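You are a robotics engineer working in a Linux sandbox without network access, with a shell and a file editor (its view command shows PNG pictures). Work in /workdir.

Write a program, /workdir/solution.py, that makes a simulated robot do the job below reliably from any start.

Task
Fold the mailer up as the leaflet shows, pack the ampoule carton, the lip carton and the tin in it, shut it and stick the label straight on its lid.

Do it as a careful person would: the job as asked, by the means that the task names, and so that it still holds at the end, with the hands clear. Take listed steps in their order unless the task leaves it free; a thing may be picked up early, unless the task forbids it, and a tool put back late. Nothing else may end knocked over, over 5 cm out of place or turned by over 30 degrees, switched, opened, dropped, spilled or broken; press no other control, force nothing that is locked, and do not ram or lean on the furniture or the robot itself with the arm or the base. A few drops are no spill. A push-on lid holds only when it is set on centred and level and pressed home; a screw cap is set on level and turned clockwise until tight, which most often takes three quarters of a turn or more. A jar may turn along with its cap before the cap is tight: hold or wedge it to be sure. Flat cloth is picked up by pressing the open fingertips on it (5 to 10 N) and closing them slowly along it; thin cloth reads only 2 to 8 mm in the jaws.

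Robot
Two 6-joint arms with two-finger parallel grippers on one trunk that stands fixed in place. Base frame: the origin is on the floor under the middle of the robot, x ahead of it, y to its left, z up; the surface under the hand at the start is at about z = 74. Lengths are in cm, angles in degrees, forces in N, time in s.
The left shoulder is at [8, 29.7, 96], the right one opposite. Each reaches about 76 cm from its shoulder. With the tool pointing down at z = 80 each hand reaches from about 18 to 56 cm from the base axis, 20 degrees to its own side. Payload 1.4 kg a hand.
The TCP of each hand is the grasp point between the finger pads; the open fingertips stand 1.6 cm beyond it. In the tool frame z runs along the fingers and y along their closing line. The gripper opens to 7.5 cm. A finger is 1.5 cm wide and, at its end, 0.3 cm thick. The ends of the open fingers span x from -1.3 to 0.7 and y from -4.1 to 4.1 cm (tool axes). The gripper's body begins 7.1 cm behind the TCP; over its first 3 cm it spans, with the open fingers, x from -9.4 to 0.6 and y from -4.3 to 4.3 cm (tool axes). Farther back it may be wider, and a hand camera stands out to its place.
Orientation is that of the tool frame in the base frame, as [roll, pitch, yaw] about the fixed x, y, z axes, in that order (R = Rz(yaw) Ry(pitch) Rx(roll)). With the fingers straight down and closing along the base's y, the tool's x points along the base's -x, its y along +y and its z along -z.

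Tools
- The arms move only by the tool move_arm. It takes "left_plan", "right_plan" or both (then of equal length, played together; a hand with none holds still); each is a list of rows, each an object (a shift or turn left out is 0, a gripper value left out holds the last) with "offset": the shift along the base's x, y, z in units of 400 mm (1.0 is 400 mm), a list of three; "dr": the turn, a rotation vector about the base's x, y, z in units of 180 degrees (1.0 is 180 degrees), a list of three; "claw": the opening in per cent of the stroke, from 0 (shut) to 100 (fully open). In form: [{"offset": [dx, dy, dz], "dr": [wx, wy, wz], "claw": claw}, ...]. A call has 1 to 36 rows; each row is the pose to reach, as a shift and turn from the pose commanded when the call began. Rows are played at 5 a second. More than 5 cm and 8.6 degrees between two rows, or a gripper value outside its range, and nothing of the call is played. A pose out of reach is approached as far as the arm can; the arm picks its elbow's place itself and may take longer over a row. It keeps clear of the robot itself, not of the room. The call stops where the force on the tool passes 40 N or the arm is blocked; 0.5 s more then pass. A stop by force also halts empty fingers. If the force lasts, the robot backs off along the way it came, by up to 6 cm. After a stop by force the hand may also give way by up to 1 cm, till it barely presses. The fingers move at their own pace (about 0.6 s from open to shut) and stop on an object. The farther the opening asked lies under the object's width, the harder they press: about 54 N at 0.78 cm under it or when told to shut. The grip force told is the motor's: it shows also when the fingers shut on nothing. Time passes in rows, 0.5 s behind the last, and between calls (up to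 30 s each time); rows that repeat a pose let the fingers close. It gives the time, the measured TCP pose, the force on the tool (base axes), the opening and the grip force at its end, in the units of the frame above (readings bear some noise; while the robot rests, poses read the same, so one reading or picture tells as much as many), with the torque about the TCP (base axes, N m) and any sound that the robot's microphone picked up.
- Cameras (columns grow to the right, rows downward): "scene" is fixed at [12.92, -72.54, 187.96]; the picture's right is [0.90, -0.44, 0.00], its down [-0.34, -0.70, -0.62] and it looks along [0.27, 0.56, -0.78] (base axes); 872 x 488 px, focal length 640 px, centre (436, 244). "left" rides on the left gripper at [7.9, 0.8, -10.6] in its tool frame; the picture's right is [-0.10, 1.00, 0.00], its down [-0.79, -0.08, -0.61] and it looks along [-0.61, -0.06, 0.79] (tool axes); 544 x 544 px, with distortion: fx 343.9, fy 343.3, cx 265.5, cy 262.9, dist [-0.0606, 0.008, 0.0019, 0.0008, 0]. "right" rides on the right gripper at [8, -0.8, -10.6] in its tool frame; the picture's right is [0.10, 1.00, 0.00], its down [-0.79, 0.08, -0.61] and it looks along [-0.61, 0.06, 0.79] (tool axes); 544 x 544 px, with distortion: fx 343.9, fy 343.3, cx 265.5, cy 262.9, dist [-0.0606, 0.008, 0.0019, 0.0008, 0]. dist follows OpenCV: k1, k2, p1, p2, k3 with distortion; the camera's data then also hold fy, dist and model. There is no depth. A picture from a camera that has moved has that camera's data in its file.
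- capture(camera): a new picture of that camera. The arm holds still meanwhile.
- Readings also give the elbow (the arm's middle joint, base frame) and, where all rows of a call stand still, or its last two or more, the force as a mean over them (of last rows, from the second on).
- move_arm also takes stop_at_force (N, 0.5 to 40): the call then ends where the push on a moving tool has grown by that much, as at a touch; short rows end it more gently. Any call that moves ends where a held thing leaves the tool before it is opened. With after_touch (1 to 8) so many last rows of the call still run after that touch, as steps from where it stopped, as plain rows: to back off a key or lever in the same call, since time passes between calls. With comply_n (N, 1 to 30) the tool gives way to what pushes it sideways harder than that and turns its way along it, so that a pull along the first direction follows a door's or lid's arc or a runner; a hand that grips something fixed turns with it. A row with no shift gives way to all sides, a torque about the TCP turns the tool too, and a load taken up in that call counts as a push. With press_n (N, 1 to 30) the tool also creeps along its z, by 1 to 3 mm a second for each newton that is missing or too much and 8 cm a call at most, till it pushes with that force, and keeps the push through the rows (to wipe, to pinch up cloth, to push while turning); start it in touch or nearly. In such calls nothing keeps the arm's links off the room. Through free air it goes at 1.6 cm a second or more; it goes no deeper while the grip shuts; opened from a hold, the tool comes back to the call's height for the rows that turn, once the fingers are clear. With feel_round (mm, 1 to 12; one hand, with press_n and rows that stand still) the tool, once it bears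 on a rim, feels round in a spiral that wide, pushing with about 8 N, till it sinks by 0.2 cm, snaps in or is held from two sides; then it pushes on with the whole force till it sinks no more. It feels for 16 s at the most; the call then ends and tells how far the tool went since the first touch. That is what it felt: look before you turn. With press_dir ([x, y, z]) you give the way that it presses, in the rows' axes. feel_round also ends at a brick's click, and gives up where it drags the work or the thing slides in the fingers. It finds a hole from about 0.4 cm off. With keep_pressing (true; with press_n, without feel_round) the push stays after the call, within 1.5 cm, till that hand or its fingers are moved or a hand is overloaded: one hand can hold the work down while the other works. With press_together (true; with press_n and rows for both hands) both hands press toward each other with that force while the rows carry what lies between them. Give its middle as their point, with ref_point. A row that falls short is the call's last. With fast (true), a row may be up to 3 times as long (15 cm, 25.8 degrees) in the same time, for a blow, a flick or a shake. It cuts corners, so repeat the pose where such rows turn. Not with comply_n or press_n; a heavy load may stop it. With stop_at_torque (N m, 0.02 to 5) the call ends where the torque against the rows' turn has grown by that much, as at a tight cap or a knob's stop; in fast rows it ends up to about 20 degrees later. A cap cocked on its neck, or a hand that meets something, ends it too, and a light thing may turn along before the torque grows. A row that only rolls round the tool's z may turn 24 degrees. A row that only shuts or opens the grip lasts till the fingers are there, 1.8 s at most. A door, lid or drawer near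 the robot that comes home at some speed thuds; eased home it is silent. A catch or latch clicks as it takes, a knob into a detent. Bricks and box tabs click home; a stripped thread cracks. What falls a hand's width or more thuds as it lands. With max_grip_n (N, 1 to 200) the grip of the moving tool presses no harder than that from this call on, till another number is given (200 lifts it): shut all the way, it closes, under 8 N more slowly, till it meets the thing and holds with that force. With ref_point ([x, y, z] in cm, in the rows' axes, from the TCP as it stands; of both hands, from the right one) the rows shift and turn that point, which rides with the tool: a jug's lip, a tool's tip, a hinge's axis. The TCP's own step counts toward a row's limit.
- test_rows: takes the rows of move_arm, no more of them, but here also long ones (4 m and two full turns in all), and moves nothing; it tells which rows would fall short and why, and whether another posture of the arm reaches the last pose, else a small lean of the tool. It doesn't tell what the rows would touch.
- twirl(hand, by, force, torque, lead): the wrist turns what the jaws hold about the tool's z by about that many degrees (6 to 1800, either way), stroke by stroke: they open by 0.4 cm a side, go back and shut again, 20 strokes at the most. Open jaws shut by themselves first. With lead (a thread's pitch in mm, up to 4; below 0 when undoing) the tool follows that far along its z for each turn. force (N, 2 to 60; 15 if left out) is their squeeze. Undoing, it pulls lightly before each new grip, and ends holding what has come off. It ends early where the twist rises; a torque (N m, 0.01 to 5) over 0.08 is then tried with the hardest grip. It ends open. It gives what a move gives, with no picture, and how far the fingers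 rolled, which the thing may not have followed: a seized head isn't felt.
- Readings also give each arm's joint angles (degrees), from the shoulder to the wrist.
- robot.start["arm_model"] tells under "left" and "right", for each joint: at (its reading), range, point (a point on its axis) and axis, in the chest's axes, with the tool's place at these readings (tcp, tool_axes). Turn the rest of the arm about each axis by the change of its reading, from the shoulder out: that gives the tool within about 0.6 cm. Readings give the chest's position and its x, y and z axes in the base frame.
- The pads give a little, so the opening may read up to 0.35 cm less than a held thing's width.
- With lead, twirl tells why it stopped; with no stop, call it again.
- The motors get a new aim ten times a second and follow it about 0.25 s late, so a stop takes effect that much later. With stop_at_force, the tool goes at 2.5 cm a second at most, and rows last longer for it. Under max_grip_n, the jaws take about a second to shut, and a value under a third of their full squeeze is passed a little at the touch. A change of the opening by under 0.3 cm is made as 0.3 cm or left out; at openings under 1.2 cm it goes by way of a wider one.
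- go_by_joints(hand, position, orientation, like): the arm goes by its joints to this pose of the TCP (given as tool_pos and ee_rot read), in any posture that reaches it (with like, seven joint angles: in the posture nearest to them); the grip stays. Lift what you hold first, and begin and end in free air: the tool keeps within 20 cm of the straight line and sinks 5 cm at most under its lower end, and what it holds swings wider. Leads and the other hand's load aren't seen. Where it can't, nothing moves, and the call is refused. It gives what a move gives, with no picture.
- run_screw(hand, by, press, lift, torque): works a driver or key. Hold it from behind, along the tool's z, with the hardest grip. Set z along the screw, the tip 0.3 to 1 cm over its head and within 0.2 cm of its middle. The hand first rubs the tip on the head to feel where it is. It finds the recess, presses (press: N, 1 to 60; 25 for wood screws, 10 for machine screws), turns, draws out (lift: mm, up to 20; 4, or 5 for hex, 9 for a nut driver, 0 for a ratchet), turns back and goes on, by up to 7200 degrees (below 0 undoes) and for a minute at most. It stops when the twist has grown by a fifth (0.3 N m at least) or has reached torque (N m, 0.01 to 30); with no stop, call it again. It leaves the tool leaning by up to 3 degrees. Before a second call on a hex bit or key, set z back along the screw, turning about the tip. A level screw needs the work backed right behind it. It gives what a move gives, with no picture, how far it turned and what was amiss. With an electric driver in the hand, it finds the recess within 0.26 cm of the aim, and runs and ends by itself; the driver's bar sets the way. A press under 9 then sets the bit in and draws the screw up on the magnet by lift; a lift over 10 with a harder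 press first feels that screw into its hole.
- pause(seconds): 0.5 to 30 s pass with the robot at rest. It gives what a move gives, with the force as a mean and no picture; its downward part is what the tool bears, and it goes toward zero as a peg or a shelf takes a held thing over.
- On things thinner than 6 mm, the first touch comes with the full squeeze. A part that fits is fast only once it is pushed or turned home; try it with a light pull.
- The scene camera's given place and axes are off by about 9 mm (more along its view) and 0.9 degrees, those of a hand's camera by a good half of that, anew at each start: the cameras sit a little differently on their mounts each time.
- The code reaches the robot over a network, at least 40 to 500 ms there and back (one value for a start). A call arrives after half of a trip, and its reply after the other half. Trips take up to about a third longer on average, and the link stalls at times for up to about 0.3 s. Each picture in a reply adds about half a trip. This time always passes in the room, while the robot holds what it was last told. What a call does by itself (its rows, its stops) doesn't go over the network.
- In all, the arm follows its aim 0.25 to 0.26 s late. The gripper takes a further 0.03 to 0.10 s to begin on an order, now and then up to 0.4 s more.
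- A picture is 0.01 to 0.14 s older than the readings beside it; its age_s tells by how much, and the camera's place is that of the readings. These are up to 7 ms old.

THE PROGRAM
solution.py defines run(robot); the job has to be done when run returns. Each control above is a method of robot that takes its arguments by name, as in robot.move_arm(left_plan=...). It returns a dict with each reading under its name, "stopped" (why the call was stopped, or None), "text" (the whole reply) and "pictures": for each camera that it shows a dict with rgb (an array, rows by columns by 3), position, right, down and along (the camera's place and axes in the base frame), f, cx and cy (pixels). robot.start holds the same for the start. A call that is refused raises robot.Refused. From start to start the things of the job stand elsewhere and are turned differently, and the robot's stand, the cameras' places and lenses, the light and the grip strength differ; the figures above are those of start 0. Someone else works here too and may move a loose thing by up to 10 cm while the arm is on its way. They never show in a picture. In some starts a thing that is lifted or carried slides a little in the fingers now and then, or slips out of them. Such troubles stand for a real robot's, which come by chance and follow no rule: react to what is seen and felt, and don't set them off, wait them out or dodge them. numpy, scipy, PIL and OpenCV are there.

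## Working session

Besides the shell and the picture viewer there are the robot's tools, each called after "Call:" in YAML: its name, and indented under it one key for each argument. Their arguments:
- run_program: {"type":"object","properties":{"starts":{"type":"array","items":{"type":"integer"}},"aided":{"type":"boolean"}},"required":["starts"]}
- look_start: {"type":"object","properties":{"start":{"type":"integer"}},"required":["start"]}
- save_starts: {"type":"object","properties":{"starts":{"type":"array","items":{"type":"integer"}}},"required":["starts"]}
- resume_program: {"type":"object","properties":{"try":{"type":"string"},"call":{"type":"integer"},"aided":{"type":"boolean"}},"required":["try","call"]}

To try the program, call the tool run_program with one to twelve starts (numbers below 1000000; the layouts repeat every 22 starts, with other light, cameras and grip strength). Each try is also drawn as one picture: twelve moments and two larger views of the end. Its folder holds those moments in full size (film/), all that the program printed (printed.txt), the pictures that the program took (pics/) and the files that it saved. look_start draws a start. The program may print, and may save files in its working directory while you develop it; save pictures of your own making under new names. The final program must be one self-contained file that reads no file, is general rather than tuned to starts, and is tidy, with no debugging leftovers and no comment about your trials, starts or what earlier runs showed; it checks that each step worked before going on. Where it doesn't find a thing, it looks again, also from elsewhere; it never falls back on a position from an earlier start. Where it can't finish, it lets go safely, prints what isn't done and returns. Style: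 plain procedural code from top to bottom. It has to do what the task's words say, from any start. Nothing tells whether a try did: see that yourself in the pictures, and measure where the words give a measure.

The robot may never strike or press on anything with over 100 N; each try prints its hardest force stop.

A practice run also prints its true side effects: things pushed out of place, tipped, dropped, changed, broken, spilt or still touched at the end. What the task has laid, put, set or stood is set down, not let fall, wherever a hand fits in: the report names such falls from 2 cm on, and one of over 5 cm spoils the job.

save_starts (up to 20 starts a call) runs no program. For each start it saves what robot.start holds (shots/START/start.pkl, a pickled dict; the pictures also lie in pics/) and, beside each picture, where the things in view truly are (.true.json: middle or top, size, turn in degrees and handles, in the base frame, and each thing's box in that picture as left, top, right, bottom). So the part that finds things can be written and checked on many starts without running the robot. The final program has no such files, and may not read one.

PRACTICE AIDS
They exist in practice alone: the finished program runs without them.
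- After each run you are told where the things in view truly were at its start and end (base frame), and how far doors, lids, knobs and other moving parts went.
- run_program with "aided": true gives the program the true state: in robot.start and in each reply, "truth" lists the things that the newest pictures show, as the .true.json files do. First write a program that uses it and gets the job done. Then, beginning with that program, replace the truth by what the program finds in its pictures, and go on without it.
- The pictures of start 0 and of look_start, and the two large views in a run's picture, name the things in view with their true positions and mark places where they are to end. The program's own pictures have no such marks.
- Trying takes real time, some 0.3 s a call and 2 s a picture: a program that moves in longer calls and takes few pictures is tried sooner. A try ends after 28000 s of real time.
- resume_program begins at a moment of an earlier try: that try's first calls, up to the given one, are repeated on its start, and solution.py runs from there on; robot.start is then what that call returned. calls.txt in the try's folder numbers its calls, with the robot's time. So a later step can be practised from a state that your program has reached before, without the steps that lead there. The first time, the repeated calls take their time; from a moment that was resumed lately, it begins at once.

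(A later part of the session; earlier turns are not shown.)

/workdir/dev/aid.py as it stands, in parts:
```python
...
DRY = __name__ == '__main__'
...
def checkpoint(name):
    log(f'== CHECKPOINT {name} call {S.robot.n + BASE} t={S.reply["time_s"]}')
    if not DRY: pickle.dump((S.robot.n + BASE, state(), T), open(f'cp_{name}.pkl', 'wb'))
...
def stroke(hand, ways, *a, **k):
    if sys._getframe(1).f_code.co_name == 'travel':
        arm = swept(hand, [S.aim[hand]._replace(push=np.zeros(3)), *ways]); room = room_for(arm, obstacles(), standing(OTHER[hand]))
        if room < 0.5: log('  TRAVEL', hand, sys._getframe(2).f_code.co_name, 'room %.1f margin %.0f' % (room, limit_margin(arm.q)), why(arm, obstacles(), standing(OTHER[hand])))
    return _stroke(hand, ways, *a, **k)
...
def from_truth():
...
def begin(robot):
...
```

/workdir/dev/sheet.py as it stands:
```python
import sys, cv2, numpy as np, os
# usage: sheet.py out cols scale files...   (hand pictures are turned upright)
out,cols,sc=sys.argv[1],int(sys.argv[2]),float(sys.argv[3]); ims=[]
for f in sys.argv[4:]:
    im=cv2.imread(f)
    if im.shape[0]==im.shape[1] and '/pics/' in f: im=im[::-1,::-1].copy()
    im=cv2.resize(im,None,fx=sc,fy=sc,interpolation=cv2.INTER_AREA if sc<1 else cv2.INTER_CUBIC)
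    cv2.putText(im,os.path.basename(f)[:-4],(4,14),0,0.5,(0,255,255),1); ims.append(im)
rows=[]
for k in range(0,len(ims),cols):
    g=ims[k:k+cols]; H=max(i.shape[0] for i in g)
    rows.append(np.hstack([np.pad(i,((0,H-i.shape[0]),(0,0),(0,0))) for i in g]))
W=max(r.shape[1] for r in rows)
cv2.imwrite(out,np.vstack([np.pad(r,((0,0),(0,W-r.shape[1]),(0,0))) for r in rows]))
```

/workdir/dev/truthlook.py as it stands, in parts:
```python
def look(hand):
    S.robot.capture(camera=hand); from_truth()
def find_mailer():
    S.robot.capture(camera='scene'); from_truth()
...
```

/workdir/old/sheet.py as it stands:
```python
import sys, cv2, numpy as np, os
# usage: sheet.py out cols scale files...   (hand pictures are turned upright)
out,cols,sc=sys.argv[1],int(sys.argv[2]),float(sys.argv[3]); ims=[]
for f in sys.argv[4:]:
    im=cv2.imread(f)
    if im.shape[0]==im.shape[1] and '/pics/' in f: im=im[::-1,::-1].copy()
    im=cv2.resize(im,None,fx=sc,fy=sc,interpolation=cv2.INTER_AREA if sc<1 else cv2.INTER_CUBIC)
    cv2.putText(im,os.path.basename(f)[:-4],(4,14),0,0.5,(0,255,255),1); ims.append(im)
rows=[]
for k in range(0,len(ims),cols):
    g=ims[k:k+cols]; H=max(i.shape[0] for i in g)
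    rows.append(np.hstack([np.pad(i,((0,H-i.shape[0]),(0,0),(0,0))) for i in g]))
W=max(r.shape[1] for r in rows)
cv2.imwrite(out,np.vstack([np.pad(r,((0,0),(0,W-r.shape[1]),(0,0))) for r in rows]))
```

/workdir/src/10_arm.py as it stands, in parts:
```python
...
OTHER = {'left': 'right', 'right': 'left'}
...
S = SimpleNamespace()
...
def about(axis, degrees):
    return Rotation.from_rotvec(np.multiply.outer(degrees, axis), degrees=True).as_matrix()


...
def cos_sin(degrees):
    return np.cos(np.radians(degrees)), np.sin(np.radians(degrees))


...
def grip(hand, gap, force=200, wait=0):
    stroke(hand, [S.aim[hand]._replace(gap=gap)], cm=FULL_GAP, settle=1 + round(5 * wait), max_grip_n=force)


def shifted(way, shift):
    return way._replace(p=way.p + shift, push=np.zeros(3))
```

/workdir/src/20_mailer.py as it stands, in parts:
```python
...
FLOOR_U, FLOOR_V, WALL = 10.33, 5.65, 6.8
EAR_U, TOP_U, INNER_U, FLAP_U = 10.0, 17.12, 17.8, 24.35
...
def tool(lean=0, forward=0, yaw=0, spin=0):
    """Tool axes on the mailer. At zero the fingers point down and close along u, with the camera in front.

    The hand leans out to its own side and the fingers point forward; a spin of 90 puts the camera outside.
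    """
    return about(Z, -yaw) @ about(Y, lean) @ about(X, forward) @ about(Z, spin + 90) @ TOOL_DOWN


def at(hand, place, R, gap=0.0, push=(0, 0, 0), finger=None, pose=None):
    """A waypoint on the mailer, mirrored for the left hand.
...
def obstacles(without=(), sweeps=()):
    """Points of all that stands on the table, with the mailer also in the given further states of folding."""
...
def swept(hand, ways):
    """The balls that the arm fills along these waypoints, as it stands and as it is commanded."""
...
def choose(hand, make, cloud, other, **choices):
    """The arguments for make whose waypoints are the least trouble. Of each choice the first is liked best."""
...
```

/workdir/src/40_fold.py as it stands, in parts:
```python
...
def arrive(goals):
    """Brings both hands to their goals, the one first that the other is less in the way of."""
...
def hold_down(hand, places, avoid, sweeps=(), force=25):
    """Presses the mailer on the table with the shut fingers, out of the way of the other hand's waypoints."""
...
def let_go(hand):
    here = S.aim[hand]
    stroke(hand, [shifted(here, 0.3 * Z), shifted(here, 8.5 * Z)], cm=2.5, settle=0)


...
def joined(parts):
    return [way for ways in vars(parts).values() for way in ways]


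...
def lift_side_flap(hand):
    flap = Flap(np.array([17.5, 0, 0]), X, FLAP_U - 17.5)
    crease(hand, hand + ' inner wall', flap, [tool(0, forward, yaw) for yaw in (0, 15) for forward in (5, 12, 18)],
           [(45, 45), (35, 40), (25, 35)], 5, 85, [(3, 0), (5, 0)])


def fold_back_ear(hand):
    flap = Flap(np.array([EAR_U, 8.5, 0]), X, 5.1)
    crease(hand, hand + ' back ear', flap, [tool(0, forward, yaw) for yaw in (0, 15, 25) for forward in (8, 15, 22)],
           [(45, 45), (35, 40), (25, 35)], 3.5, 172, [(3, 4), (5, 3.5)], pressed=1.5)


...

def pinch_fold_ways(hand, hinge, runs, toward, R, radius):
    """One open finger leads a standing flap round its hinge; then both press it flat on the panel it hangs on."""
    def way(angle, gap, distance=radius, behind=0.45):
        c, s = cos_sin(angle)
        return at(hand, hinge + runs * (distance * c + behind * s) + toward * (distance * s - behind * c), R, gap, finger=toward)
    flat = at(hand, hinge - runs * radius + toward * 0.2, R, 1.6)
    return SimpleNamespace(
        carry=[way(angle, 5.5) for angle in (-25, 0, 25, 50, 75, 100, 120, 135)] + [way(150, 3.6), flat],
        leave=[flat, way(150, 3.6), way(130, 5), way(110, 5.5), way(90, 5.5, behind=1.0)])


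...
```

```bash
cd /workdir; ls runs/040_start1/pics/*.png; python3 dev/sheet.py v/a.png 3 1.0 $(ls runs/040_start1/pics/*right.png | tail -5) runs/040_start1/film/11*.png
```

```text
runs/040_start1/pics/017_scene.png
runs/040_start1/pics/021_left.png
runs/040_start1/pics/027_right.png
runs/040_start1/pics/034_right.png
runs/040_start1/pics/043_right.png
runs/040_start1/pics/045_right.png
runs/040_start1/pics/058_right.png
```

View /workdir/v/a.png

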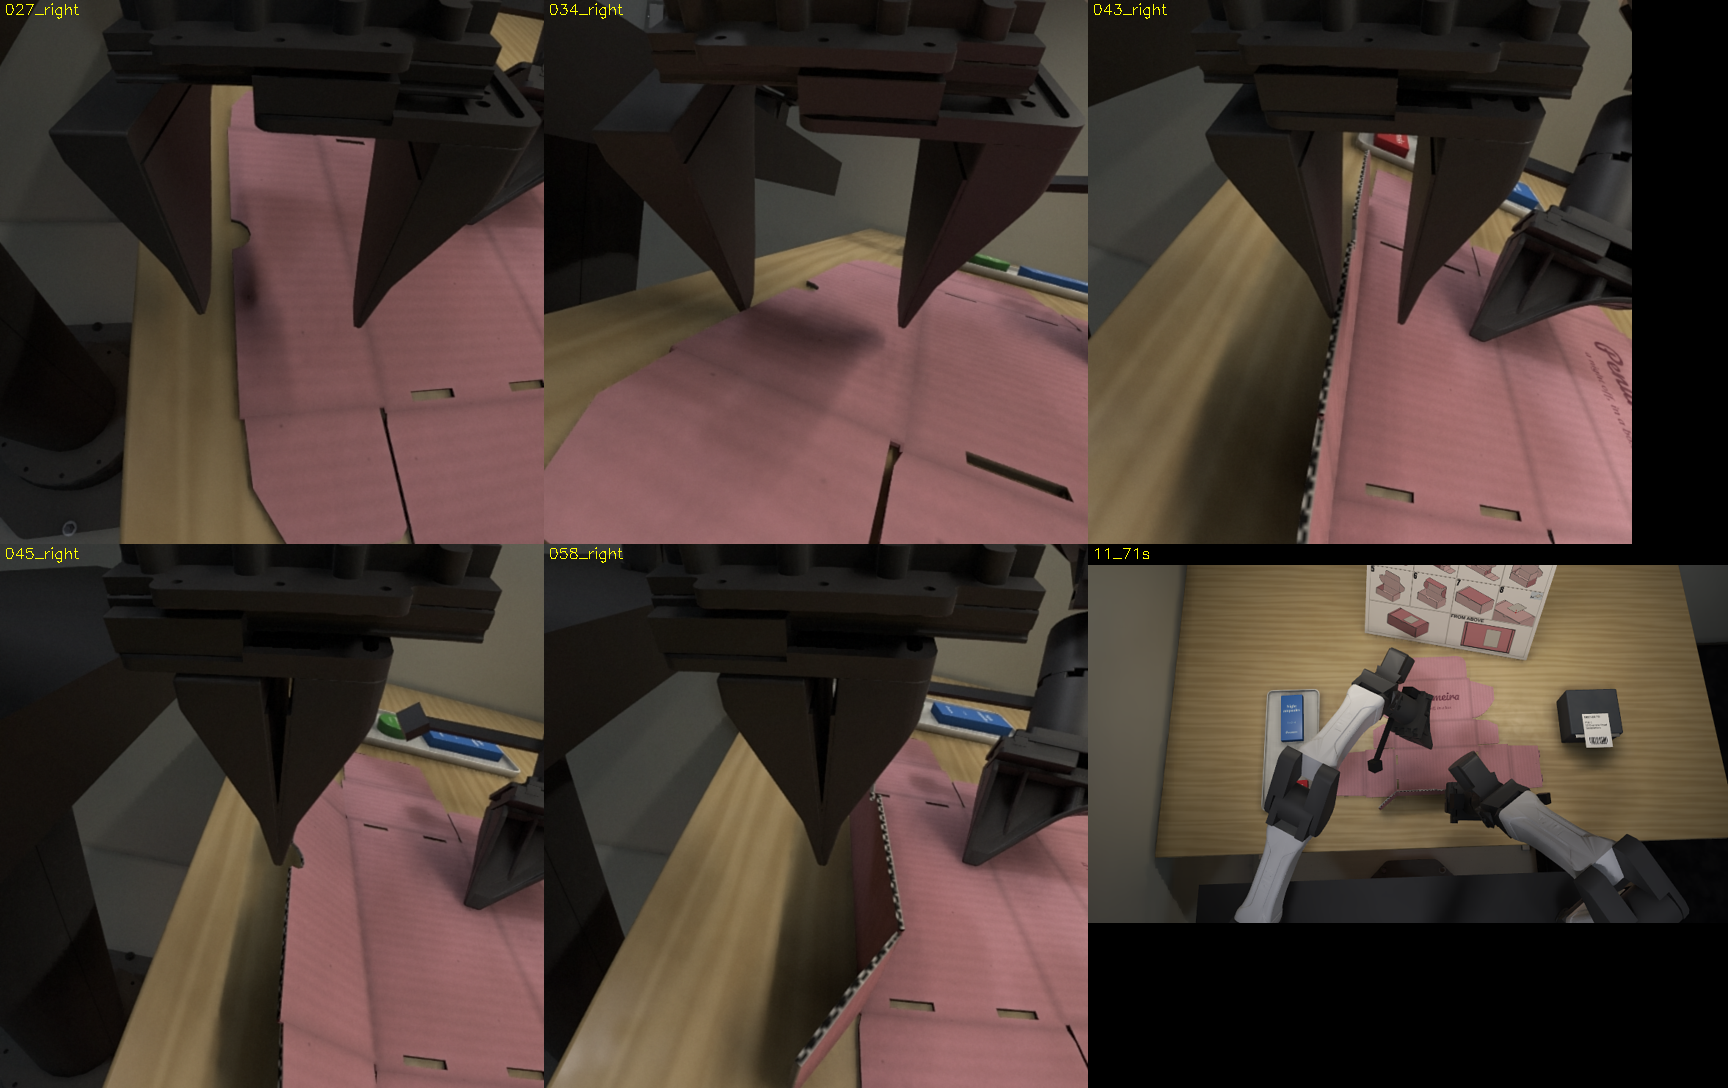

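```bash
cd /workdir
python3 - <<'EOF'
import re
p='/workdir/src/40_fold.py'; s=open(p).read()
i=s.index('def pinch_fold_ways')
s=s[:i]+'''def pinch_fold_ways(hand, hinge, runs, toward, R, radius, start):
    """One open finger leads a standing flap round its hinge; then both press it flat on the panel it hangs on."""
    def way(angle, distance=radius, behind=0.5):
        c, s = cos_sin(angle)
        height = distance * s - behind * c
        gap = height + 0.5 if angle > 95 else 4.3
        return at(hand, hinge + runs * (distance * c + behind * s) + toward * height, R, gap, finger=toward)
    first = min(start, 20) - 25
    return SimpleNamespace(
        enter=[shifted(way(first), 6.5 * Z), way(first)],
        carry=[way(angle) for angle in (*np.linspace(first, 90, 6)[1:], 110, 130, 150)],
        leave=[way(150), way(130), way(110), way(90, behind=1.0), shifted(way(90, behind=1.0), 6.5 * Z)])


def fold_front_ear(hand):
    name = hand + ' front ear'

    def make(lean, forward):
        hinge = np.array([EAR_U + 0.3, -FLOOR_V, 2.6])
        return pinch_fold_ways(hand, hinge, X, Y, tool(lean, forward, spin=90), 3.6, S.folds.get(name, 0))
    chosen = choose(hand, lambda **choice: joined(make(**choice)), obstacles(without=[name, 'front wall']), None,
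                    lean=(28, 20, 12), forward=(0, 8))
    hold_down(OTHER[hand], [(4, 2), (6, 3)], joined(make(**chosen)), force=15)
    look(hand)
    ways = make(**chosen)
    stroke(hand, ways.enter, cm=2.5, settle=0)
    for way in ways.carry: stroke(hand, [way])
    grip(hand, 0, force=12)
    for way in ways.leave: stroke(hand, [way], max_grip_n=200)
    look(hand)
    let_go(OTHER[hand])
'''
open(p,'w').write(s)
EOF
cat > dev/t7.py <<'EOF'
def expect(**k):
    if DRY: S.folds.update({a.replace('_', ' '): b for a, b in k.items()})
def run(robot):
    begin(robot); from_truth()
    fold_front_ear('right'); expect(right_front_ear=92)
    fold_front_ear('left'); expect(left_front_ear=92); checkpoint('frontears')
    for h in ('right', 'left'):
        lift_side_flap(h); expect(**{h + ' inner wall': 15, h + ' wall top': 7})
        fold_back_ear(h); expect(**{h + ' back ear': 96})
    checkpoint('flat')
EOF
dev/mk dev/t7.py -r runs/040_start1/cp_front.pkl -d 1 -v
```

```text
--- start 1
  choose fold_front_ear r {'lean': 28, 'forward': 0} cost 0.0 margin 32 q3 120 strain 0 room 7.9 (0.0s) 
  choose hold_down l {'place': (4, 2), 'lean': 20, 'forward': 10, 'yaw': 0} cost 0.0 margin 50 q3 81 strain 8 room 2.7 (0.0s) 
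  choose fold_front_ear l {'lean': 28, 'forward': 0} cost 0.0 margin 44 q3 109 strain 0 room 5.7 (0.0s) 
  choose hold_down r {'place': (4, 2), 'lean': 20, 'forward': 10, 'yaw': 0} cost 0.0 margin 54 q3 100 strain 7 room 2.2 (0.0s) 
  choose crease r {'R': 0} cost 0.5 margin 42 q3 102 strain 11 room 1.7 (0.0s) 
  choose crease r {'R': 2, 'leans': (25, 35)} cost 4.5 margin 51 q3 116 strain 0 room 0.4 (0.1s) cloud 0.4 ball 23 row 2/11 at [33.  2.  8.] table 6.6 beam 9.9
  choose hold_down l {'place': (3, 0), 'lean': 20, 'forward': 10, 'yaw': -25} cost 0.3 margin 40 q3 71 strain 10 room 2.5 (0.0s) 
  choose crease r {'R': 0} cost 0.6 margin 34 q3 76 strain 11 room 3.8 (0.0s) 
  choose crease r {'R': 0, 'leans': (45, 45)} cost 0.0 margin 43 q3 81 strain 3 room 1.6 (0.0s) 
  choose hold_down l {'place': (3, 4), 'lean': 20, 'forward': 10, 'yaw': -25} cost 0.4 margin 31 q3 53 strain 10 room 2.2 (0.0s) 
  choose crease l {'R': 0} cost 1.0 margin 40 q3 97 strain 12 room 1.5 (0.0s) 
  choose crease l {'R': 0, 'leans': (25, 35)} cost 3.0 margin 55 q3 108 strain 0 room 0.8 (0.1s) cloud 0.8 ball 44 row 2/11 at [-28.   1.   2.] table 6.8 beam 12.4
  choose hold_down r {'place': (3, 0), 'lean': 20, 'forward': 10, 'yaw': -25} cost 0.0 margin 44 q3 92 strain 9 room 2.5 (0.0s) 
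  choose crease l {'R': 0} cost 1.2 margin 26 q3 57 strain 13 room 3.8 (0.0s) 
  choose crease l {'R': 0, 'leans': (45, 45)} cost 0.0 margin 45 q3 84 strain 3 room 2.5 (0.0s) 
  choose hold_down r {'place': (3, 4), 'lean': 20, 'forward': 10, 'yaw': -25} cost 0.0 margin 37 q3 78 strain 9 room 2.2 (0.0s) 
dry ok 185.0 s 114 calls 22 looks
```

Call:
resume_program:
  try: "runs/040_start1"
  call: 46
  aided: true

```text
start 1: the program ran to its end; ended at 252 s after 114 calls; force stops 0; side effects: none; picture: runs/041_start1/film.png
truly, at the start (base frame, cm): mailer middle [40.7, -3.7, 74.1], turned -99.0 degrees; ampoule carton middle [54.5, 28.5, 75.2], turned -88.0 degrees; mailer inside top [41.1, -3.8, 74.3], turned -99.0 degrees; lip carton middle [36.5, 28.5, 75.2], turned -88.0 degrees; tin middle [43.8, 28.5, 75.2], turned -90.0 degrees; label middle [47.0, -42.6, 81.5], turned -90.0 degrees; label feeder middle [51.3, -42.6, 77.7], turned -90.0 degrees; mailer right inner wall middle [37.5, -24.7, 74.1], turned to 0.0 degrees (shut 90.0, open 0.0); mailer right wall top middle [38.1, -21.0, 74.1], turned to 0.0 degrees (shut 90.0, open 0.0); goods tray middle [47.0, 28.5, 74.6], turned -90.0 degrees; mailer right outer wall middle [38.7, -17.3, 74.1], turned to -0.0 degrees (shut 90.0, open 0.0); mailer right front ear middle [30.0, -14.8, 74.1], turned to -0.0 degrees (shut 90.0, open 0.0); mailer right back ear middle [47.6, -17.4, 74.1], turned to 0.0 degrees (shut 90.0, open 0.0); mailer left inner wall middle [43.9, 17.2, 74.1], turned to 0.0 degrees (shut 90.0, open 0.0); mailer left front ear middle [33.8, 10.0, 74.1], turned to -0.0 degrees (shut 90.0, open 0.0); mailer left wall top middle [43.4, 13.6, 74.1], turned to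 0.0 degrees (shut 90.0, open 0.0)
truly, at the end (base frame, cm): mailer middle [41.8, -6.2, 74.2], turned -91.0 degrees; ampoule carton middle [54.5, 28.5, 75.2], turned -88.0 degrees; mailer inside top [42.2, -6.2, 74.3], turned -91.0 degrees; lip carton middle [36.5, 28.5, 75.2], turned -88.0 degrees; tin middle [43.8, 28.5, 75.2], turned -90.0 degrees; label middle [47.0, -42.6, 81.5], turned -90.0 degrees; mailer left back ear middle [50.9, 3.3, 76.7], turned to 96.0 degrees (shut 90.0, open 0.0); mailer right back ear middle [50.5, -16.1, 76.7], turned to 96.0 degrees (shut 90.0, open 0.0); mailer back wall middle [50.9, -6.4, 74.1], turned to 0.0 degrees (shut 90.0, open 0.0); mailer left inner wall middle [42.2, 14.7, 75.6], turned to 10.0 degrees (shut 90.0, open 0.0); mailer front wall middle [36.1, -6.1, 77.5], turned to 88.3 degrees (shut 90.0, open 0.0); mailer left wall top middle [42.2, 11.2, 74.2], turned to 12.1 degrees (shut 90.0, open 0.0); mailer left outer wall middle [42.1, 7.5, 74.2], turned to 0.0 degrees (shut 90.0, open 0.0); mailer left lid wing middle [60.0, 5.1, 74.2], turned to 0.2 degrees (shut 90.0, open 0.0); mailer right outer wall middle [41.6, -20.0, 74.2], turned to 0.3 degrees (shut 90.0, open 0.0); mailer right front ear middle [35.3, -18.6, 77.4], turned to -11.6 degrees (shut 90.0, open 0.0)
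truly, parts that move: mailer right inner wall turns from 90 (shut) to 0 (open) degrees: 0 at the start, -0.1 to 34.6 on the way, 13.5 at the end; mailer right wall top turns from 90 (shut) to 0 (open) degrees: 0 at the start, -0.1 to 27.3 on the way, 9.4 at the end; mailer right outer wall turns from 90 (shut) to 0 (open) degrees: -0 at the start, -0.9 to 6.3 on the way, 0.3 at the end; mailer right front ear turns from 90 (shut) to 0 (open) degrees: -0 at the start, -78.7 to 7.1 on the way, -11.6 at the end; mailer right back ear turns from 90 (shut) to 0 (open) degrees: 0 at the start, 0 to 172 on the way, 96 at the end; mailer left inner wall turns from 90 (shut) to 0 (open) degrees: 0 at the start, 0 to 29.1 on the way, 10 at the end; mailer left front ear turns from 90 (shut) to 0 (open) degrees: -0 at the start, -78.7 to 9.3 on the way, -4.3 at the end; mailer left wall top turns from 90 (shut) to 0 (open) degrees: 0 at the start, 0 to 34.2 on the way, 12.1 at the end
```

```bash
cd /workdir; dev/lg - "fold_front|TEXT|CHECK|cap|TRAVEL" | cut -c1-170 | awk '!/cap/ || NR%3==0'
```

```text
runs/041_start1
#52 cap r 40.5,-6.4,-90 t0 fw:88 lfe:-39 rfe:-39
#53 fold_front_ear r tip 11.7 -11.5 2.5 err 0.3 -0.2 -0.1 F -0 -0 3 g4.28 | 40.5,-6.4,-90 t0 fw:88 lfe:-39 rfe:-30
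#54 fold_front_ear r tip 13.2 -10.5 2.5 err 0.1 -0.3 -0.1 F 0 -3 1 g4.28 | 40.5,-6.4,-90 t0 fw:88 lfe:-39 rfe:-18
#55 fold_front_ear r tip 13.8 -8.8 2.4 err -0.1 -0.4 -0.2 F -1 -4 2 g4.28 | 40.5,-6.4,-90 t0 fw:91 lfe:-39 rfe:-2
#56 fold_front_ear r tip 13.8 -7.3 2.2 err 0.1 -0.8 -0.4 F -0 -5 0 g4.28 | 40.5,-6.4,-90 t0 fw:103 lfe:-39 rfe:3
#57 fold_front_ear r tip 13.2 -6.9 2.2 err 0.6 -1.9 -0.4 F 2 -6 3 g4.28 | 40.5,-6.4,-90 t0 fw:108 lfe:-39 rfe:7
#58 fold_front_ear r tip 12.3 -7.0 2.1 err 1.5 -2.8 -0.5 F 4 -7 3 g4.26 | 40.5,-6.4,-89 t0 fw:111 lfe:-39 rfe:7
#59 fold_front_ear r tip 11.3 -7.0 2.0 err 1.7 -2.8 -0.6 F 5 -4 2 g3.94 | 40.5,-6.4,-89 t0 fw:111 lfe:-39 rfe:7
#60 fold_front_ear r tip 10.0 -6.9 2.0 err 1.7 -2.6 -0.6 F 4 -5 2 g3.52 | 40.5,-6.4,-89 t0 fw:110 lfe:-39 rfe:6
#61 fold_front_ear r tip 8.5 -6.7 2.0 err 1.1 -1.9 -0.6 F 1 1 1 g2.68 | 40.5,-6.4,-89 t0 fw:110 lfe:-39 rfe:6
#62 fold_front_ear r tip 8.0 -5.8 2.1 err 0.5 -1.0 -0.5 F 1 -2 0 g0.0 | 40.6,-6.4,-89 t0 fw:105 lfe:-39
#63 fold_front_ear r tip 7.9 -6.5 2.1 err 0.5 -1.7 -0.5 F 0 2 2 g2.68 | 40.6,-6.4,-89 t0 fw:113 lfe:-39 rfe:-6
#64 fold_front_ear r tip 8.3 -6.8 2.1 err -0.1 -2.4 -0.5 F -1 -6 0 g3.56 | 40.6,-6.4,-89 t0 fw:114 lfe:-39 rfe:-3
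#65 fold_front_ear r tip 8.9 -6.6 2.3 err -0.7 -2.5 -0.3 F -2 -3 2 g4.02 | 40.7,-6.4,-89 t0 fw:116 lfe:-39 rfe:-4
#66 fold_front_ear r tip 10.5 -6.2 2.7 err -0.8 -2.0 0.1 F -2 1 -1 g4.3 | 40.9,-6.4,-87 t0 fw:112 lfe:-39 rfe:4
#67 fold_front_ear r tip 11.0 -4.3 9.3 err -0.3 -0.1 0.2 F 0 0 -3 g4.32 | 41.0,-6.5,-87 t0 fw:88 lfe:-39 rfe:-6
#75 cap l 41.0,-6.5,-87 t0 fw:88 lfe:-39 rfe:-6
#76 fold_front_ear l tip 11.6 -11.6 2.5 err 0.1 -0.3 -0.1 F -0 1 4 g4.3 | 41.0,-6.5,-87 t0 fw:88 lfe:-28 rfe:-6
#77 fold_front_ear l tip 13.2 -10.6 2.4 err 0.1 -0.4 -0.2 F -3 -0 -3 g4.3 | 41.0,-6.5,-87 t0 fw:88 lfe:-18 rfe:-6
#78 fold_front_ear l tip 13.8 -8.8 2.5 err -0.1 -0.4 -0.1 F 1 -4 0 g4.28 | 41.0,-6.5,-87 t0 fw:91 rfe:-6
#79 fold_front_ear l tip 13.8 -7.1 2.4 err 0.1 -0.6 -0.2 F 2 -5 1 g4.28 | 41.0,-6.5,-87 t0 fw:102 lfe:9 rfe:-6
#80 fold_front_ear l tip 13.7 -6.8 2.3 err 1.1 -1.9 -0.3 F 4 -7 4 g4.28 | 41.0,-6.5,-87 t0 fw:107 lfe:9 rfe:-6
#81 fold_front_ear l tip 12.8 -7.1 2.0 err 2.0 -2.9 -0.6 F 4 -4 3 g4.28 | 41.0,-6.5,-87 t0 fw:111 lfe:9 low:-2 rfe:-6
#82 fold_front_ear l tip 12.0 -7.1 1.8 err 2.4 -3.0 -0.8 F 7 -7 4 g3.92 | 41.0,-6.5,-87 t0 fw:112 lfe:9 low:-2 lwT:2 rfe:-6
#83 fold_front_ear l tip 10.9 -7.1 1.7 err 2.5 -2.8 -0.9 F 6 -5 3 g3.5 | 41.0,-6.5,-87 t0 fw:112 lfe:8 low:-2 rfe:-7
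#84 fold_front_ear l tip 8.9 -6.8 1.9 err 1.4 -2.1 -0.7 F 2 -3 2 g2.68 | 41.0,-6.5,-87 t0 fw:110 lfe:8 rfe:-7
#85 fold_front_ear l tip 8.1 -5.8 2.0 err 0.7 -1.0 -0.6 F 3 -2 2 g0.0 | 41.0,-6.5,-87 t0 fw:105 lfe:6 rfe:-7
#86 fold_front_ear l tip 8.2 -6.5 2.0 err 0.7 -1.7 -0.6 F 2 -4 2 g2.66 | 41.2,-6.5,-88 t0 fw:110 lfe:6 rfe:-7
#87 fold_front_ear l tip 8.6 -6.4 2.2 err 0.3 -2.1 -0.4 F -5 0 -1 g3.54 | 41.4,-6.4,-88 t0 fw:111 lfe:6 rfe:-7
#88 fold_front_ear l tip 9.4 -6.0 2.5 err -0.1 -1.9 -0.1 F -4 1 -1 g4.02 | 41.7,-6.3,-90 t0 fw:108 lfe:6 rfe:-7
#89 fold_front_ear l tip 10.9 -5.7 2.5 err -0.4 -1.5 -0.1 F -5 2 -1 g4.3 | 41.7,-6.3,-91 t0 fw:108 lfe:4 rfe:-7
#90 fold_front_ear l tip 11.1 -4.3 9.0 err -0.2 -0.1 -0.1 F -1 -0 -1 g4.32 | 41.8,-6.3,-91 t0 fw:88 lfe:-4 rfe:-7
== CHECKPOINT frontears call 92 t=136.0
#95 cap l 41.8,-6.3,-91 t0 fw:88 lfe:-4 rfe:-7
#108 cap r 41.8,-6.2,-91 t0 fw:88 lfe:-4 rfe:-12 riw:14 rwT:10
#121 cap r 41.8,-6.1,-91 t0 fw:88 lfe:-4 rbe:21 riw:14 rwT:10
#133 cap l 41.8,-6.1,-91 t0 fw:88 rbe:96 rfe:-12 rwT:10
#146 cap r 41.8,-6.2,-91 t0 fw:88 liw:10 lwT:12 rbe:96 rfe:-12
#159 cap l 41.8,-6.2,-91 t0 fw:88 lbe:96 liw:10 lwT:12 rbe:96 rfe:-12
== CHECKPOINT flat call 160 t=252.3
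```

```bash
cd /workdir
python3 - <<'EOF'
p='/workdir/src/40_fold.py'; s=open(p).read()
i=s.index('def fold_front_ear')
s=s[:i]+'''def hold_front_wall(hand, avoid):
    """Takes the front wall from above, sets it a little short of upright and presses it on the table."""
    def make(u, lean):
        R = about(X, 4) @ tool(lean, spin=90)
        return [at(hand, (u, -FLOOR_V - 0.25, z), R, gap, (0, 0, -down))
                for z, gap, down in ((10, 4, 0), (3.8, 4, 0), (3.8, 0, 0), (3.8, 0, 14))]
    chosen = choose(hand, make, obstacles(without=['front wall']), swept(OTHER[hand], avoid), u=(3.5, 5), lean=(15, 25))
    arrive({hand: make(**chosen)[0], OTHER[hand]: avoid[0]})
    look(hand)
    ways = make(**chosen)
    stroke(hand, ways[:2], cm=2.5)
    grip(hand, 0)
    stroke(hand, ways[3:])


def release(hand, gap=4, back=7):
    stroke(hand, [shifted(S.aim[hand], 0)], settle=0)
    grip(hand, gap)
    stroke(hand, [shifted(S.aim[hand], back * Z)], cm=2.5, settle=0)


def fold_front_ear(hand):
    name = hand + ' front ear'

    def make(lean, forward):
        hinge = np.array([EAR_U + 0.3, -FLOOR_V - 0.15, 2.6])
        return pinch_fold_ways(hand, hinge, X, Y, tool(lean, forward, spin=90), 3.6, S.folds.get(name, 0))
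    chosen = choose(hand, lambda **choice: joined(make(**choice)), obstacles(without=[name, 'front wall']), None,
                    lean=(28, 20, 12), forward=(6, 0))
    hold_front_wall(OTHER[hand], joined(make(**chosen)))
    look(hand)
    ways = make(**chosen)
    stroke(hand, ways.enter, cm=2.5, settle=0)
    for way in ways.carry: stroke(hand, [way])
    grip(hand, 0, force=15)
    for way in ways.leave: stroke(hand, [way], max_grip_n=200)
    look(hand)
    release(OTHER[hand])
'''
open(p,'w').write(s)
EOF
cat > dev/t7.py <<'EOF'
def expect(**k):
    if DRY: S.folds.update({a.replace('_', ' '): b for a, b in k.items()})
def run(robot):
    begin(robot); from_truth()
    fold_front_ear('right'); expect(right_front_ear=92)
    fold_front_ear('left'); expect(left_front_ear=92); find_mailer(); checkpoint('frontears')
EOF
dev/mk dev/t7.py -r runs/041_start1/cp_flat.pkl -d 1 -v
```

```text
--- start 1
  choose fold_front_ear r {'lean': 28, 'forward': 6} cost 0.0 margin 29 q3 125 strain 0 room 4.9 (0.0s) 
  choose hold_front_wall l {'u': 3.5, 'lean': 25} cost 0.0 margin 55 q3 97 strain 7 room 2.0 (0.0s) 
  choose fold_front_ear l {'lean': 28, 'forward': 6} cost 0.0 margin 42 q3 113 strain 0 room 5.1 (0.0s) 
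  choose hold_front_wall r {'u': 3.5, 'lean': 25} cost 0.0 margin 49 q3 118 strain 6 room 2.0 (0.0s) 
dry ok 69.8 s 53 calls 7 looks
```

Call:
resume_program:
  try: "runs/041_start1"
  call: 160
  aided: true

```text
start 1: the program ran to its end; ended at 322 s after 53 calls; force stops 0; side effects: none; picture: runs/042_start1/film.png
truly, at the start (base frame, cm): mailer middle [40.7, -3.7, 74.1], turned -99.0 degrees; ampoule carton middle [54.5, 28.5, 75.2], turned -88.0 degrees; mailer inside top [41.1, -3.8, 74.3], turned -99.0 degrees; lip carton middle [36.5, 28.5, 75.2], turned -88.0 degrees; tin middle [43.8, 28.5, 75.2], turned -90.0 degrees; label middle [47.0, -42.6, 81.5], turned -90.0 degrees; label feeder middle [51.3, -42.6, 77.7], turned -90.0 degrees; mailer right inner wall middle [37.5, -24.7, 74.1], turned to 0.0 degrees (shut 90.0, open 0.0); mailer right wall top middle [38.1, -21.0, 74.1], turned to 0.0 degrees (shut 90.0, open 0.0); goods tray middle [47.0, 28.5, 74.6], turned -90.0 degrees; mailer right outer wall middle [38.7, -17.3, 74.1], turned to -0.0 degrees (shut 90.0, open 0.0); mailer right front ear middle [30.0, -14.8, 74.1], turned to -0.0 degrees (shut 90.0, open 0.0); mailer right back ear middle [47.6, -17.4, 74.1], turned to 0.0 degrees (shut 90.0, open 0.0); mailer left inner wall middle [43.9, 17.2, 74.1], turned to 0.0 degrees (shut 90.0, open 0.0); mailer left front ear middle [33.8, 10.0, 74.1], turned to -0.0 degrees (shut 90.0, open 0.0); mailer left wall top middle [43.4, 13.6, 74.1], turned to 0.0 degrees (shut 90.0, open 0.0)
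truly, at the end (base frame, cm): mailer middle [41.7, -6.1, 74.2], turned -91.0 degrees; ampoule carton middle [54.5, 28.5, 75.2], turned -88.0 degrees; mailer inside top [42.1, -6.1, 74.3], turned -91.0 degrees; lip carton middle [36.5, 28.5, 75.2], turned -88.0 degrees; tin middle [43.8, 28.5, 75.2], turned -90.0 degrees; label middle [47.0, -42.6, 81.5], turned -90.0 degrees; mailer left front ear middle [38.5, 3.9, 77.6], turned to 92.1 degrees (shut 90.0, open 0.0); mailer front wall middle [35.8, -6.0, 77.5], turned to 85.7 degrees (shut 90.0, open 0.0); mailer right front ear middle [38.1, -15.9, 77.6], turned to 92.4 degrees (shut 90.0, open 0.0); mailer left outer wall middle [41.9, 7.6, 74.2], turned to 0.0 degrees (shut 90.0, open 0.0); mailer left wall top middle [42.0, 11.4, 74.2], turned to 12.0 degrees (shut 90.0, open 0.0); mailer left inner wall middle [42.1, 14.8, 75.5], turned to 9.9 degrees (shut 90.0, open 0.0); mailer left back ear middle [50.8, 3.4, 76.7], turned to 95.8 degrees (shut 90.0, open 0.0); mailer right outer wall middle [41.4, -19.9, 74.2], turned to 0.0 degrees (shut 90.0, open 0.0); mailer right wall top middle [41.3, -23.6, 74.2], turned to 9.4 degrees (shut 90.0, open 0.0); mailer right back ear middle [50.4, -16.0, 76.7], turned to 95.9 degrees (shut 90.0, open 0.0)
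truly, parts that move: mailer right inner wall turns from 90 (shut) to 0 (open) degrees: 0 at the start, -0.1 to 34.6 on the way, 13.4 at the end; mailer right wall top turns from 90 (shut) to 0 (open) degrees: 0 at the start, -0.1 to 27.3 on the way, 9.4 at the end; mailer right outer wall turns from 90 (shut) to 0 (open) degrees: -0 at the start, -0.9 to 6.3 on the way, 0 at the end; mailer right front ear turns from 90 (shut) to 0 (open) degrees: -0 at the start, -38.8 to 172 on the way, 92.4 at the end; mailer right back ear turns from 90 (shut) to 0 (open) degrees: 0 at the start, 0 to 172 on the way, 95.9 at the end; mailer left inner wall turns from 90 (shut) to 0 (open) degrees: 0 at the start, 0 to 29.1 on the way, 9.9 at the end; mailer left front ear turns from 90 (shut) to 0 (open) degrees: -0 at the start, -38.8 to 172 on the way, 92.1 at the end; mailer left wall top turns from 90 (shut) to 0 (open) degrees: 0 at the start, 0 to 34.2 on the way, 12 at the end
```

```bash
cd /workdir; dev/lg - | sed -E 's/(liw|lwT|riw|rwT|lbe|rbe):[0-9]+ ?//g' | cut -c1-150
```

```text
runs/042_start1
#163 cap l 41.8,-6.2,-91 t0 fw:88 lfe:-4 rfe:-12 
#164 hold_front_wall l tip 3.5 -6.2 3.4 err 0.0 -0.3 -0.4 F 0 -1 1 g4.04 | 41.8,-6.2,-91 t0 fw:88 lfe:-4 rfe:-12 
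#165 hold_front_wall l tip 3.5 -6.1 3.4 err -0.0 -0.2 -0.4 F 0 1 3 g0.2 | 41.6,-6.2,-90 t0 fw:87 lfe:-4 rfe:-12 
#166 hold_front_wall l tip 3.9 -6.2 3.1 err 0.4 -0.3 -0.7 F 1 -3 15 g0.2 | 41.6,-6.2,-90 t0 fw:87 lfe:-4 rfe:-12 
#167 cap r 41.6,-6.2,-90 t0 fw:87 lfe:-4 rfe:-12 
#168 fold_front_ear r tip 13.0 -10.8 2.1 err 0.2 -0.3 -0.3 F -1 0 2 g4.28 | 41.6,-6.2,-90 t0 fw:87 lfe:-4 rfe:-12 
#169 fold_front_ear r tip 13.8 -9.5 2.1 err 0.2 -0.4 -0.3 F -0 -4 1 g4.28 | 41.6,-6.2,-90 t0 fw:87 lfe:-4 rfe:-7 
#170 fold_front_ear r tip 13.9 -8.2 2.1 err 0.1 -0.6 -0.3 F -2 -4 0 g4.28 | 41.6,-6.2,-90 t0 fw:87 lfe:-4 rfe:16 
#171 fold_front_ear r tip 13.5 -6.9 2.1 err 0.2 -0.9 -0.3 F 1 -3 1 g4.28 | 41.6,-6.2,-90 t0 fw:87 lfe:-4 rfe:39 
#172 fold_front_ear r tip 12.6 -5.7 2.1 err 0.4 -0.8 -0.3 F 2 -5 1 g4.28 | 41.6,-6.2,-90 t0 fw:87 lfe:-4 rfe:63 
#173 fold_front_ear r tip 11.1 -4.9 2.1 err 0.4 -0.6 -0.3 F 3 -3 2 g4.28 | 41.6,-6.2,-90 t0 fw:87 lfe:-4 rfe:88 
#174 fold_front_ear r tip 10.0 -4.7 2.1 err 0.6 -0.5 -0.3 F 2 -3 2 g3.98 | 41.6,-6.2,-90 t0 fw:87 lfe:-4 rfe:106 
#175 fold_front_ear r tip 8.8 -4.7 2.2 err 0.6 -0.2 -0.2 F 3 -3 2 g3.58 | 41.6,-6.2,-90 t0 fw:87 lfe:-4 rfe:125 
#176 fold_front_ear r tip 7.8 -4.9 2.2 err 0.4 0.0 -0.2 F 1 2 -1 g2.68 | 41.6,-6.2,-90 t0 fw:87 lfe:-4 rfe:144 
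#177 fold_front_ear r tip 7.6 -5.4 2.2 err 0.3 -0.5 -0.3 F 0 3 1 g0.56 | 41.7,-6.1,-90 t0 fw:87 lfe:-4 rfe:172 
#178 fold_front_ear r tip 7.6 -5.2 2.2 err 0.2 -0.2 -0.3 F 1 3 -1 g2.78 | 41.7,-6.1,-90 t0 fw:87 lfe:-4 rfe:150 
#179 fold_front_ear r tip 8.5 -4.5 2.3 err 0.2 -0.0 -0.1 F 0 -3 1 g3.58 | 41.7,-6.1,-90 t0 fw:86 lfe:-4 rfe:131 
#180 fold_front_ear r tip 9.6 -4.2 2.3 err 0.1 0.0 -0.1 F -2 0 0 g4.08 | 41.7,-6.1,-90 t0 fw:86 lfe:-4 rfe:113 
#181 fold_front_ear r tip 11.2 -4.6 2.3 err 0.0 -0.3 -0.1 F -1 4 -2 g4.38 | 41.7,-6.1,-90 t0 fw:86 lfe:-4 rfe:93 
#182 fold_front_ear r tip 11.2 -4.3 9.2 err 0.0 0.1 0.3 F -0 0 -2 g4.38 | 41.7,-6.1,-90 t0 fw:86 lfe:-4 rfe:92 
#183 cap r 41.7,-6.1,-90 t0 fw:86 lfe:-4 rfe:92 
#184 release l tip 3.5 -5.8 3.6 err 0.0 -0.0 -0.2 F 2 -2 -3 g0.2 | 41.7,-6.1,-90 t0 fw:86 lfe:-4 rfe:92 
#185 release l tip 3.1 -5.4 4.2 err -0.4 0.3 0.4 F -1 2 -2 g4.0 | 41.7,-6.1,-90 t0 fw:86 lfe:-4 rfe:92 
#186 release l tip 3.5 -5.7 10.8 err -0.0 0.0 0.0 F 1 -1 -4 g4.0 | 41.7,-6.1,-90 t0 fw:86 lfe:-4 rfe:92 
#189 cap r 41.7,-6.1,-90 t0 fw:86 lfe:-4 rfe:92 
#190 hold_front_wall r tip 3.6 -6.3 3.5 err 0.1 -0.4 -0.3 F -0 1 2 g4.08 | 41.7,-6.1,-90 t0 fw:86 lfe:-4 rfe:92 
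#191 hold_front_wall r tip 3.6 -6.2 3.5 err 0.1 -0.3 -0.3 F 1 -1 2 g0.2 | 41.4,-6.2,-91 t0 fw:87 lfe:-4 rfe:92 
#192 hold_front_wall r tip 3.9 -6.4 3.2 err 0.4 -0.5 -0.6 F -1 -0 14 g0.2 | 41.4,-6.2,-91 t0 fw:87 lfe:-4 rfe:92 
#193 cap l 41.4,-6.2,-91 t0 fw:87 lfe:-4 rfe:92 
#194 fold_front_ear l tip 13.2 -10.5 2.2 err 0.1 -0.3 -0.2 F 1 -1 3 g4.32 | 41.4,-6.2,-91 t0 fw:87 lfe:-4 rfe:92 
#195 fold_front_ear l tip 13.7 -9.0 2.1 err -0.0 -0.2 -0.3 F 1 -4 2 g4.32 | 41.4,-6.2,-91 t0 fw:87 lfe:-2 rfe:92 
#196 fold_front_ear l tip 13.8 -7.8 2.1 err -0.0 -0.6 -0.3 F 1 -5 1 g4.3 | 41.4,-6.2,-91 t0 fw:87 lfe:21 rfe:92 
#197 fold_front_ear l tip 13.4 -6.6 2.1 err 0.2 -0.7 -0.3 F 2 -6 2 g4.3 | 41.4,-6.2,-91 t0 fw:87 lfe:44 rfe:92 
#198 fold_front_ear l tip 12.5 -5.5 2.0 err 0.4 -0.7 -0.4 F 4 -4 1 g4.32 | 41.4,-6.2,-91 t0 fw:87 lfe:64 rfe:92 
#199 fold_front_ear l tip 11.3 -4.9 2.0 err 0.6 -0.5 -0.4 F 5 -3 1 g4.32 | 41.4,-6.2,-91 t0 fw:87 lfe:84 rfe:92 
#200 fold_front_ear l tip 10.2 -4.6 2.0 err 0.7 -0.4 -0.4 F 4 -2 2 g4.0 | 41.4,-6.2,-91 t0 fw:87 lfe:104 rfe:92 
#201 fold_front_ear l tip 9.0 -4.7 2.0 err 0.7 -0.2 -0.4 F 4 -2 1 g3.6 | 41.4,-6.2,-91 t0 fw:87 lfe:123 rfe:92 
#202 fold_front_ear l tip 8.1 -5.0 2.1 err 0.7 -0.0 -0.4 F 3 -3 1 g2.72 | 41.4,-6.2,-91 t0 fw:87 lfe:142 rfe:92 
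#203 fold_front_ear l tip 7.8 -5.4 2.1 err 0.4 -0.5 -0.4 F 2 -3 2 g0.56 | 41.5,-6.3,-91 t0 fw:87 lfe:172 rfe:92 
#204 fold_front_ear l tip 7.6 -5.0 2.2 err 0.2 -0.1 -0.3 F 2 -2 3 g2.76 | 41.5,-6.3,-91 t0 fw:87 lfe:149 rfe:92 
#205 fold_front_ear l tip 8.5 -4.5 2.0 err 0.2 -0.0 -0.4 F -3 5 -1 g3.56 | 41.5,-6.3,-91 t0 fw:87 lfe:133 rfe:92 
#206 fold_front_ear l tip 9.6 -4.3 2.4 err 0.1 0.0 -0.0 F -4 3 -2 g4.08 | 41.5,-6.3,-91 t0 fw:87 lfe:113 rfe:92 
#207 fold_front_ear l tip 11.2 -4.4 2.4 err -0.0 -0.1 0.0 F -3 2 -2 g4.38 | 41.5,-6.3,-91 t0 fw:87 lfe:92 rfe:92 
#208 fold_front_ear l tip 11.1 -4.2 9.1 err -0.0 0.1 0.2 F -0 -0 -2 g4.38 | 41.5,-6.3,-91 t0 fw:87 lfe:92 rfe:92 
#209 cap l 41.5,-6.3,-91 t0 fw:87 lfe:92 rfe:92 
#210 release r tip 3.4 -5.8 3.8 err -0.0 -0.1 -0.0 F 1 -0 -3 g0.2 | 41.6,-6.2,-91 t1 fw:86 lfe:92 rfe:92 
#211 release r tip 3.4 -5.7 4.0 err -0.0 -0.1 0.2 F -1 1 -3 g4.0 | 41.7,-6.1,-91 t0 fw:86 lfe:92 rfe:92 
#212 release r tip 3.4 -5.9 10.9 err -0.0 -0.3 0.1 F -0 0 -3 g4.0 | 41.7,-6.1,-91 t0 fw:86 lfe:92 rfe:92 
#213 cap s 41.7,-6.1,-91 t0 fw:86 lfe:92 rfe:92 
== CHECKPOINT frontears call 213 t=322.2
```

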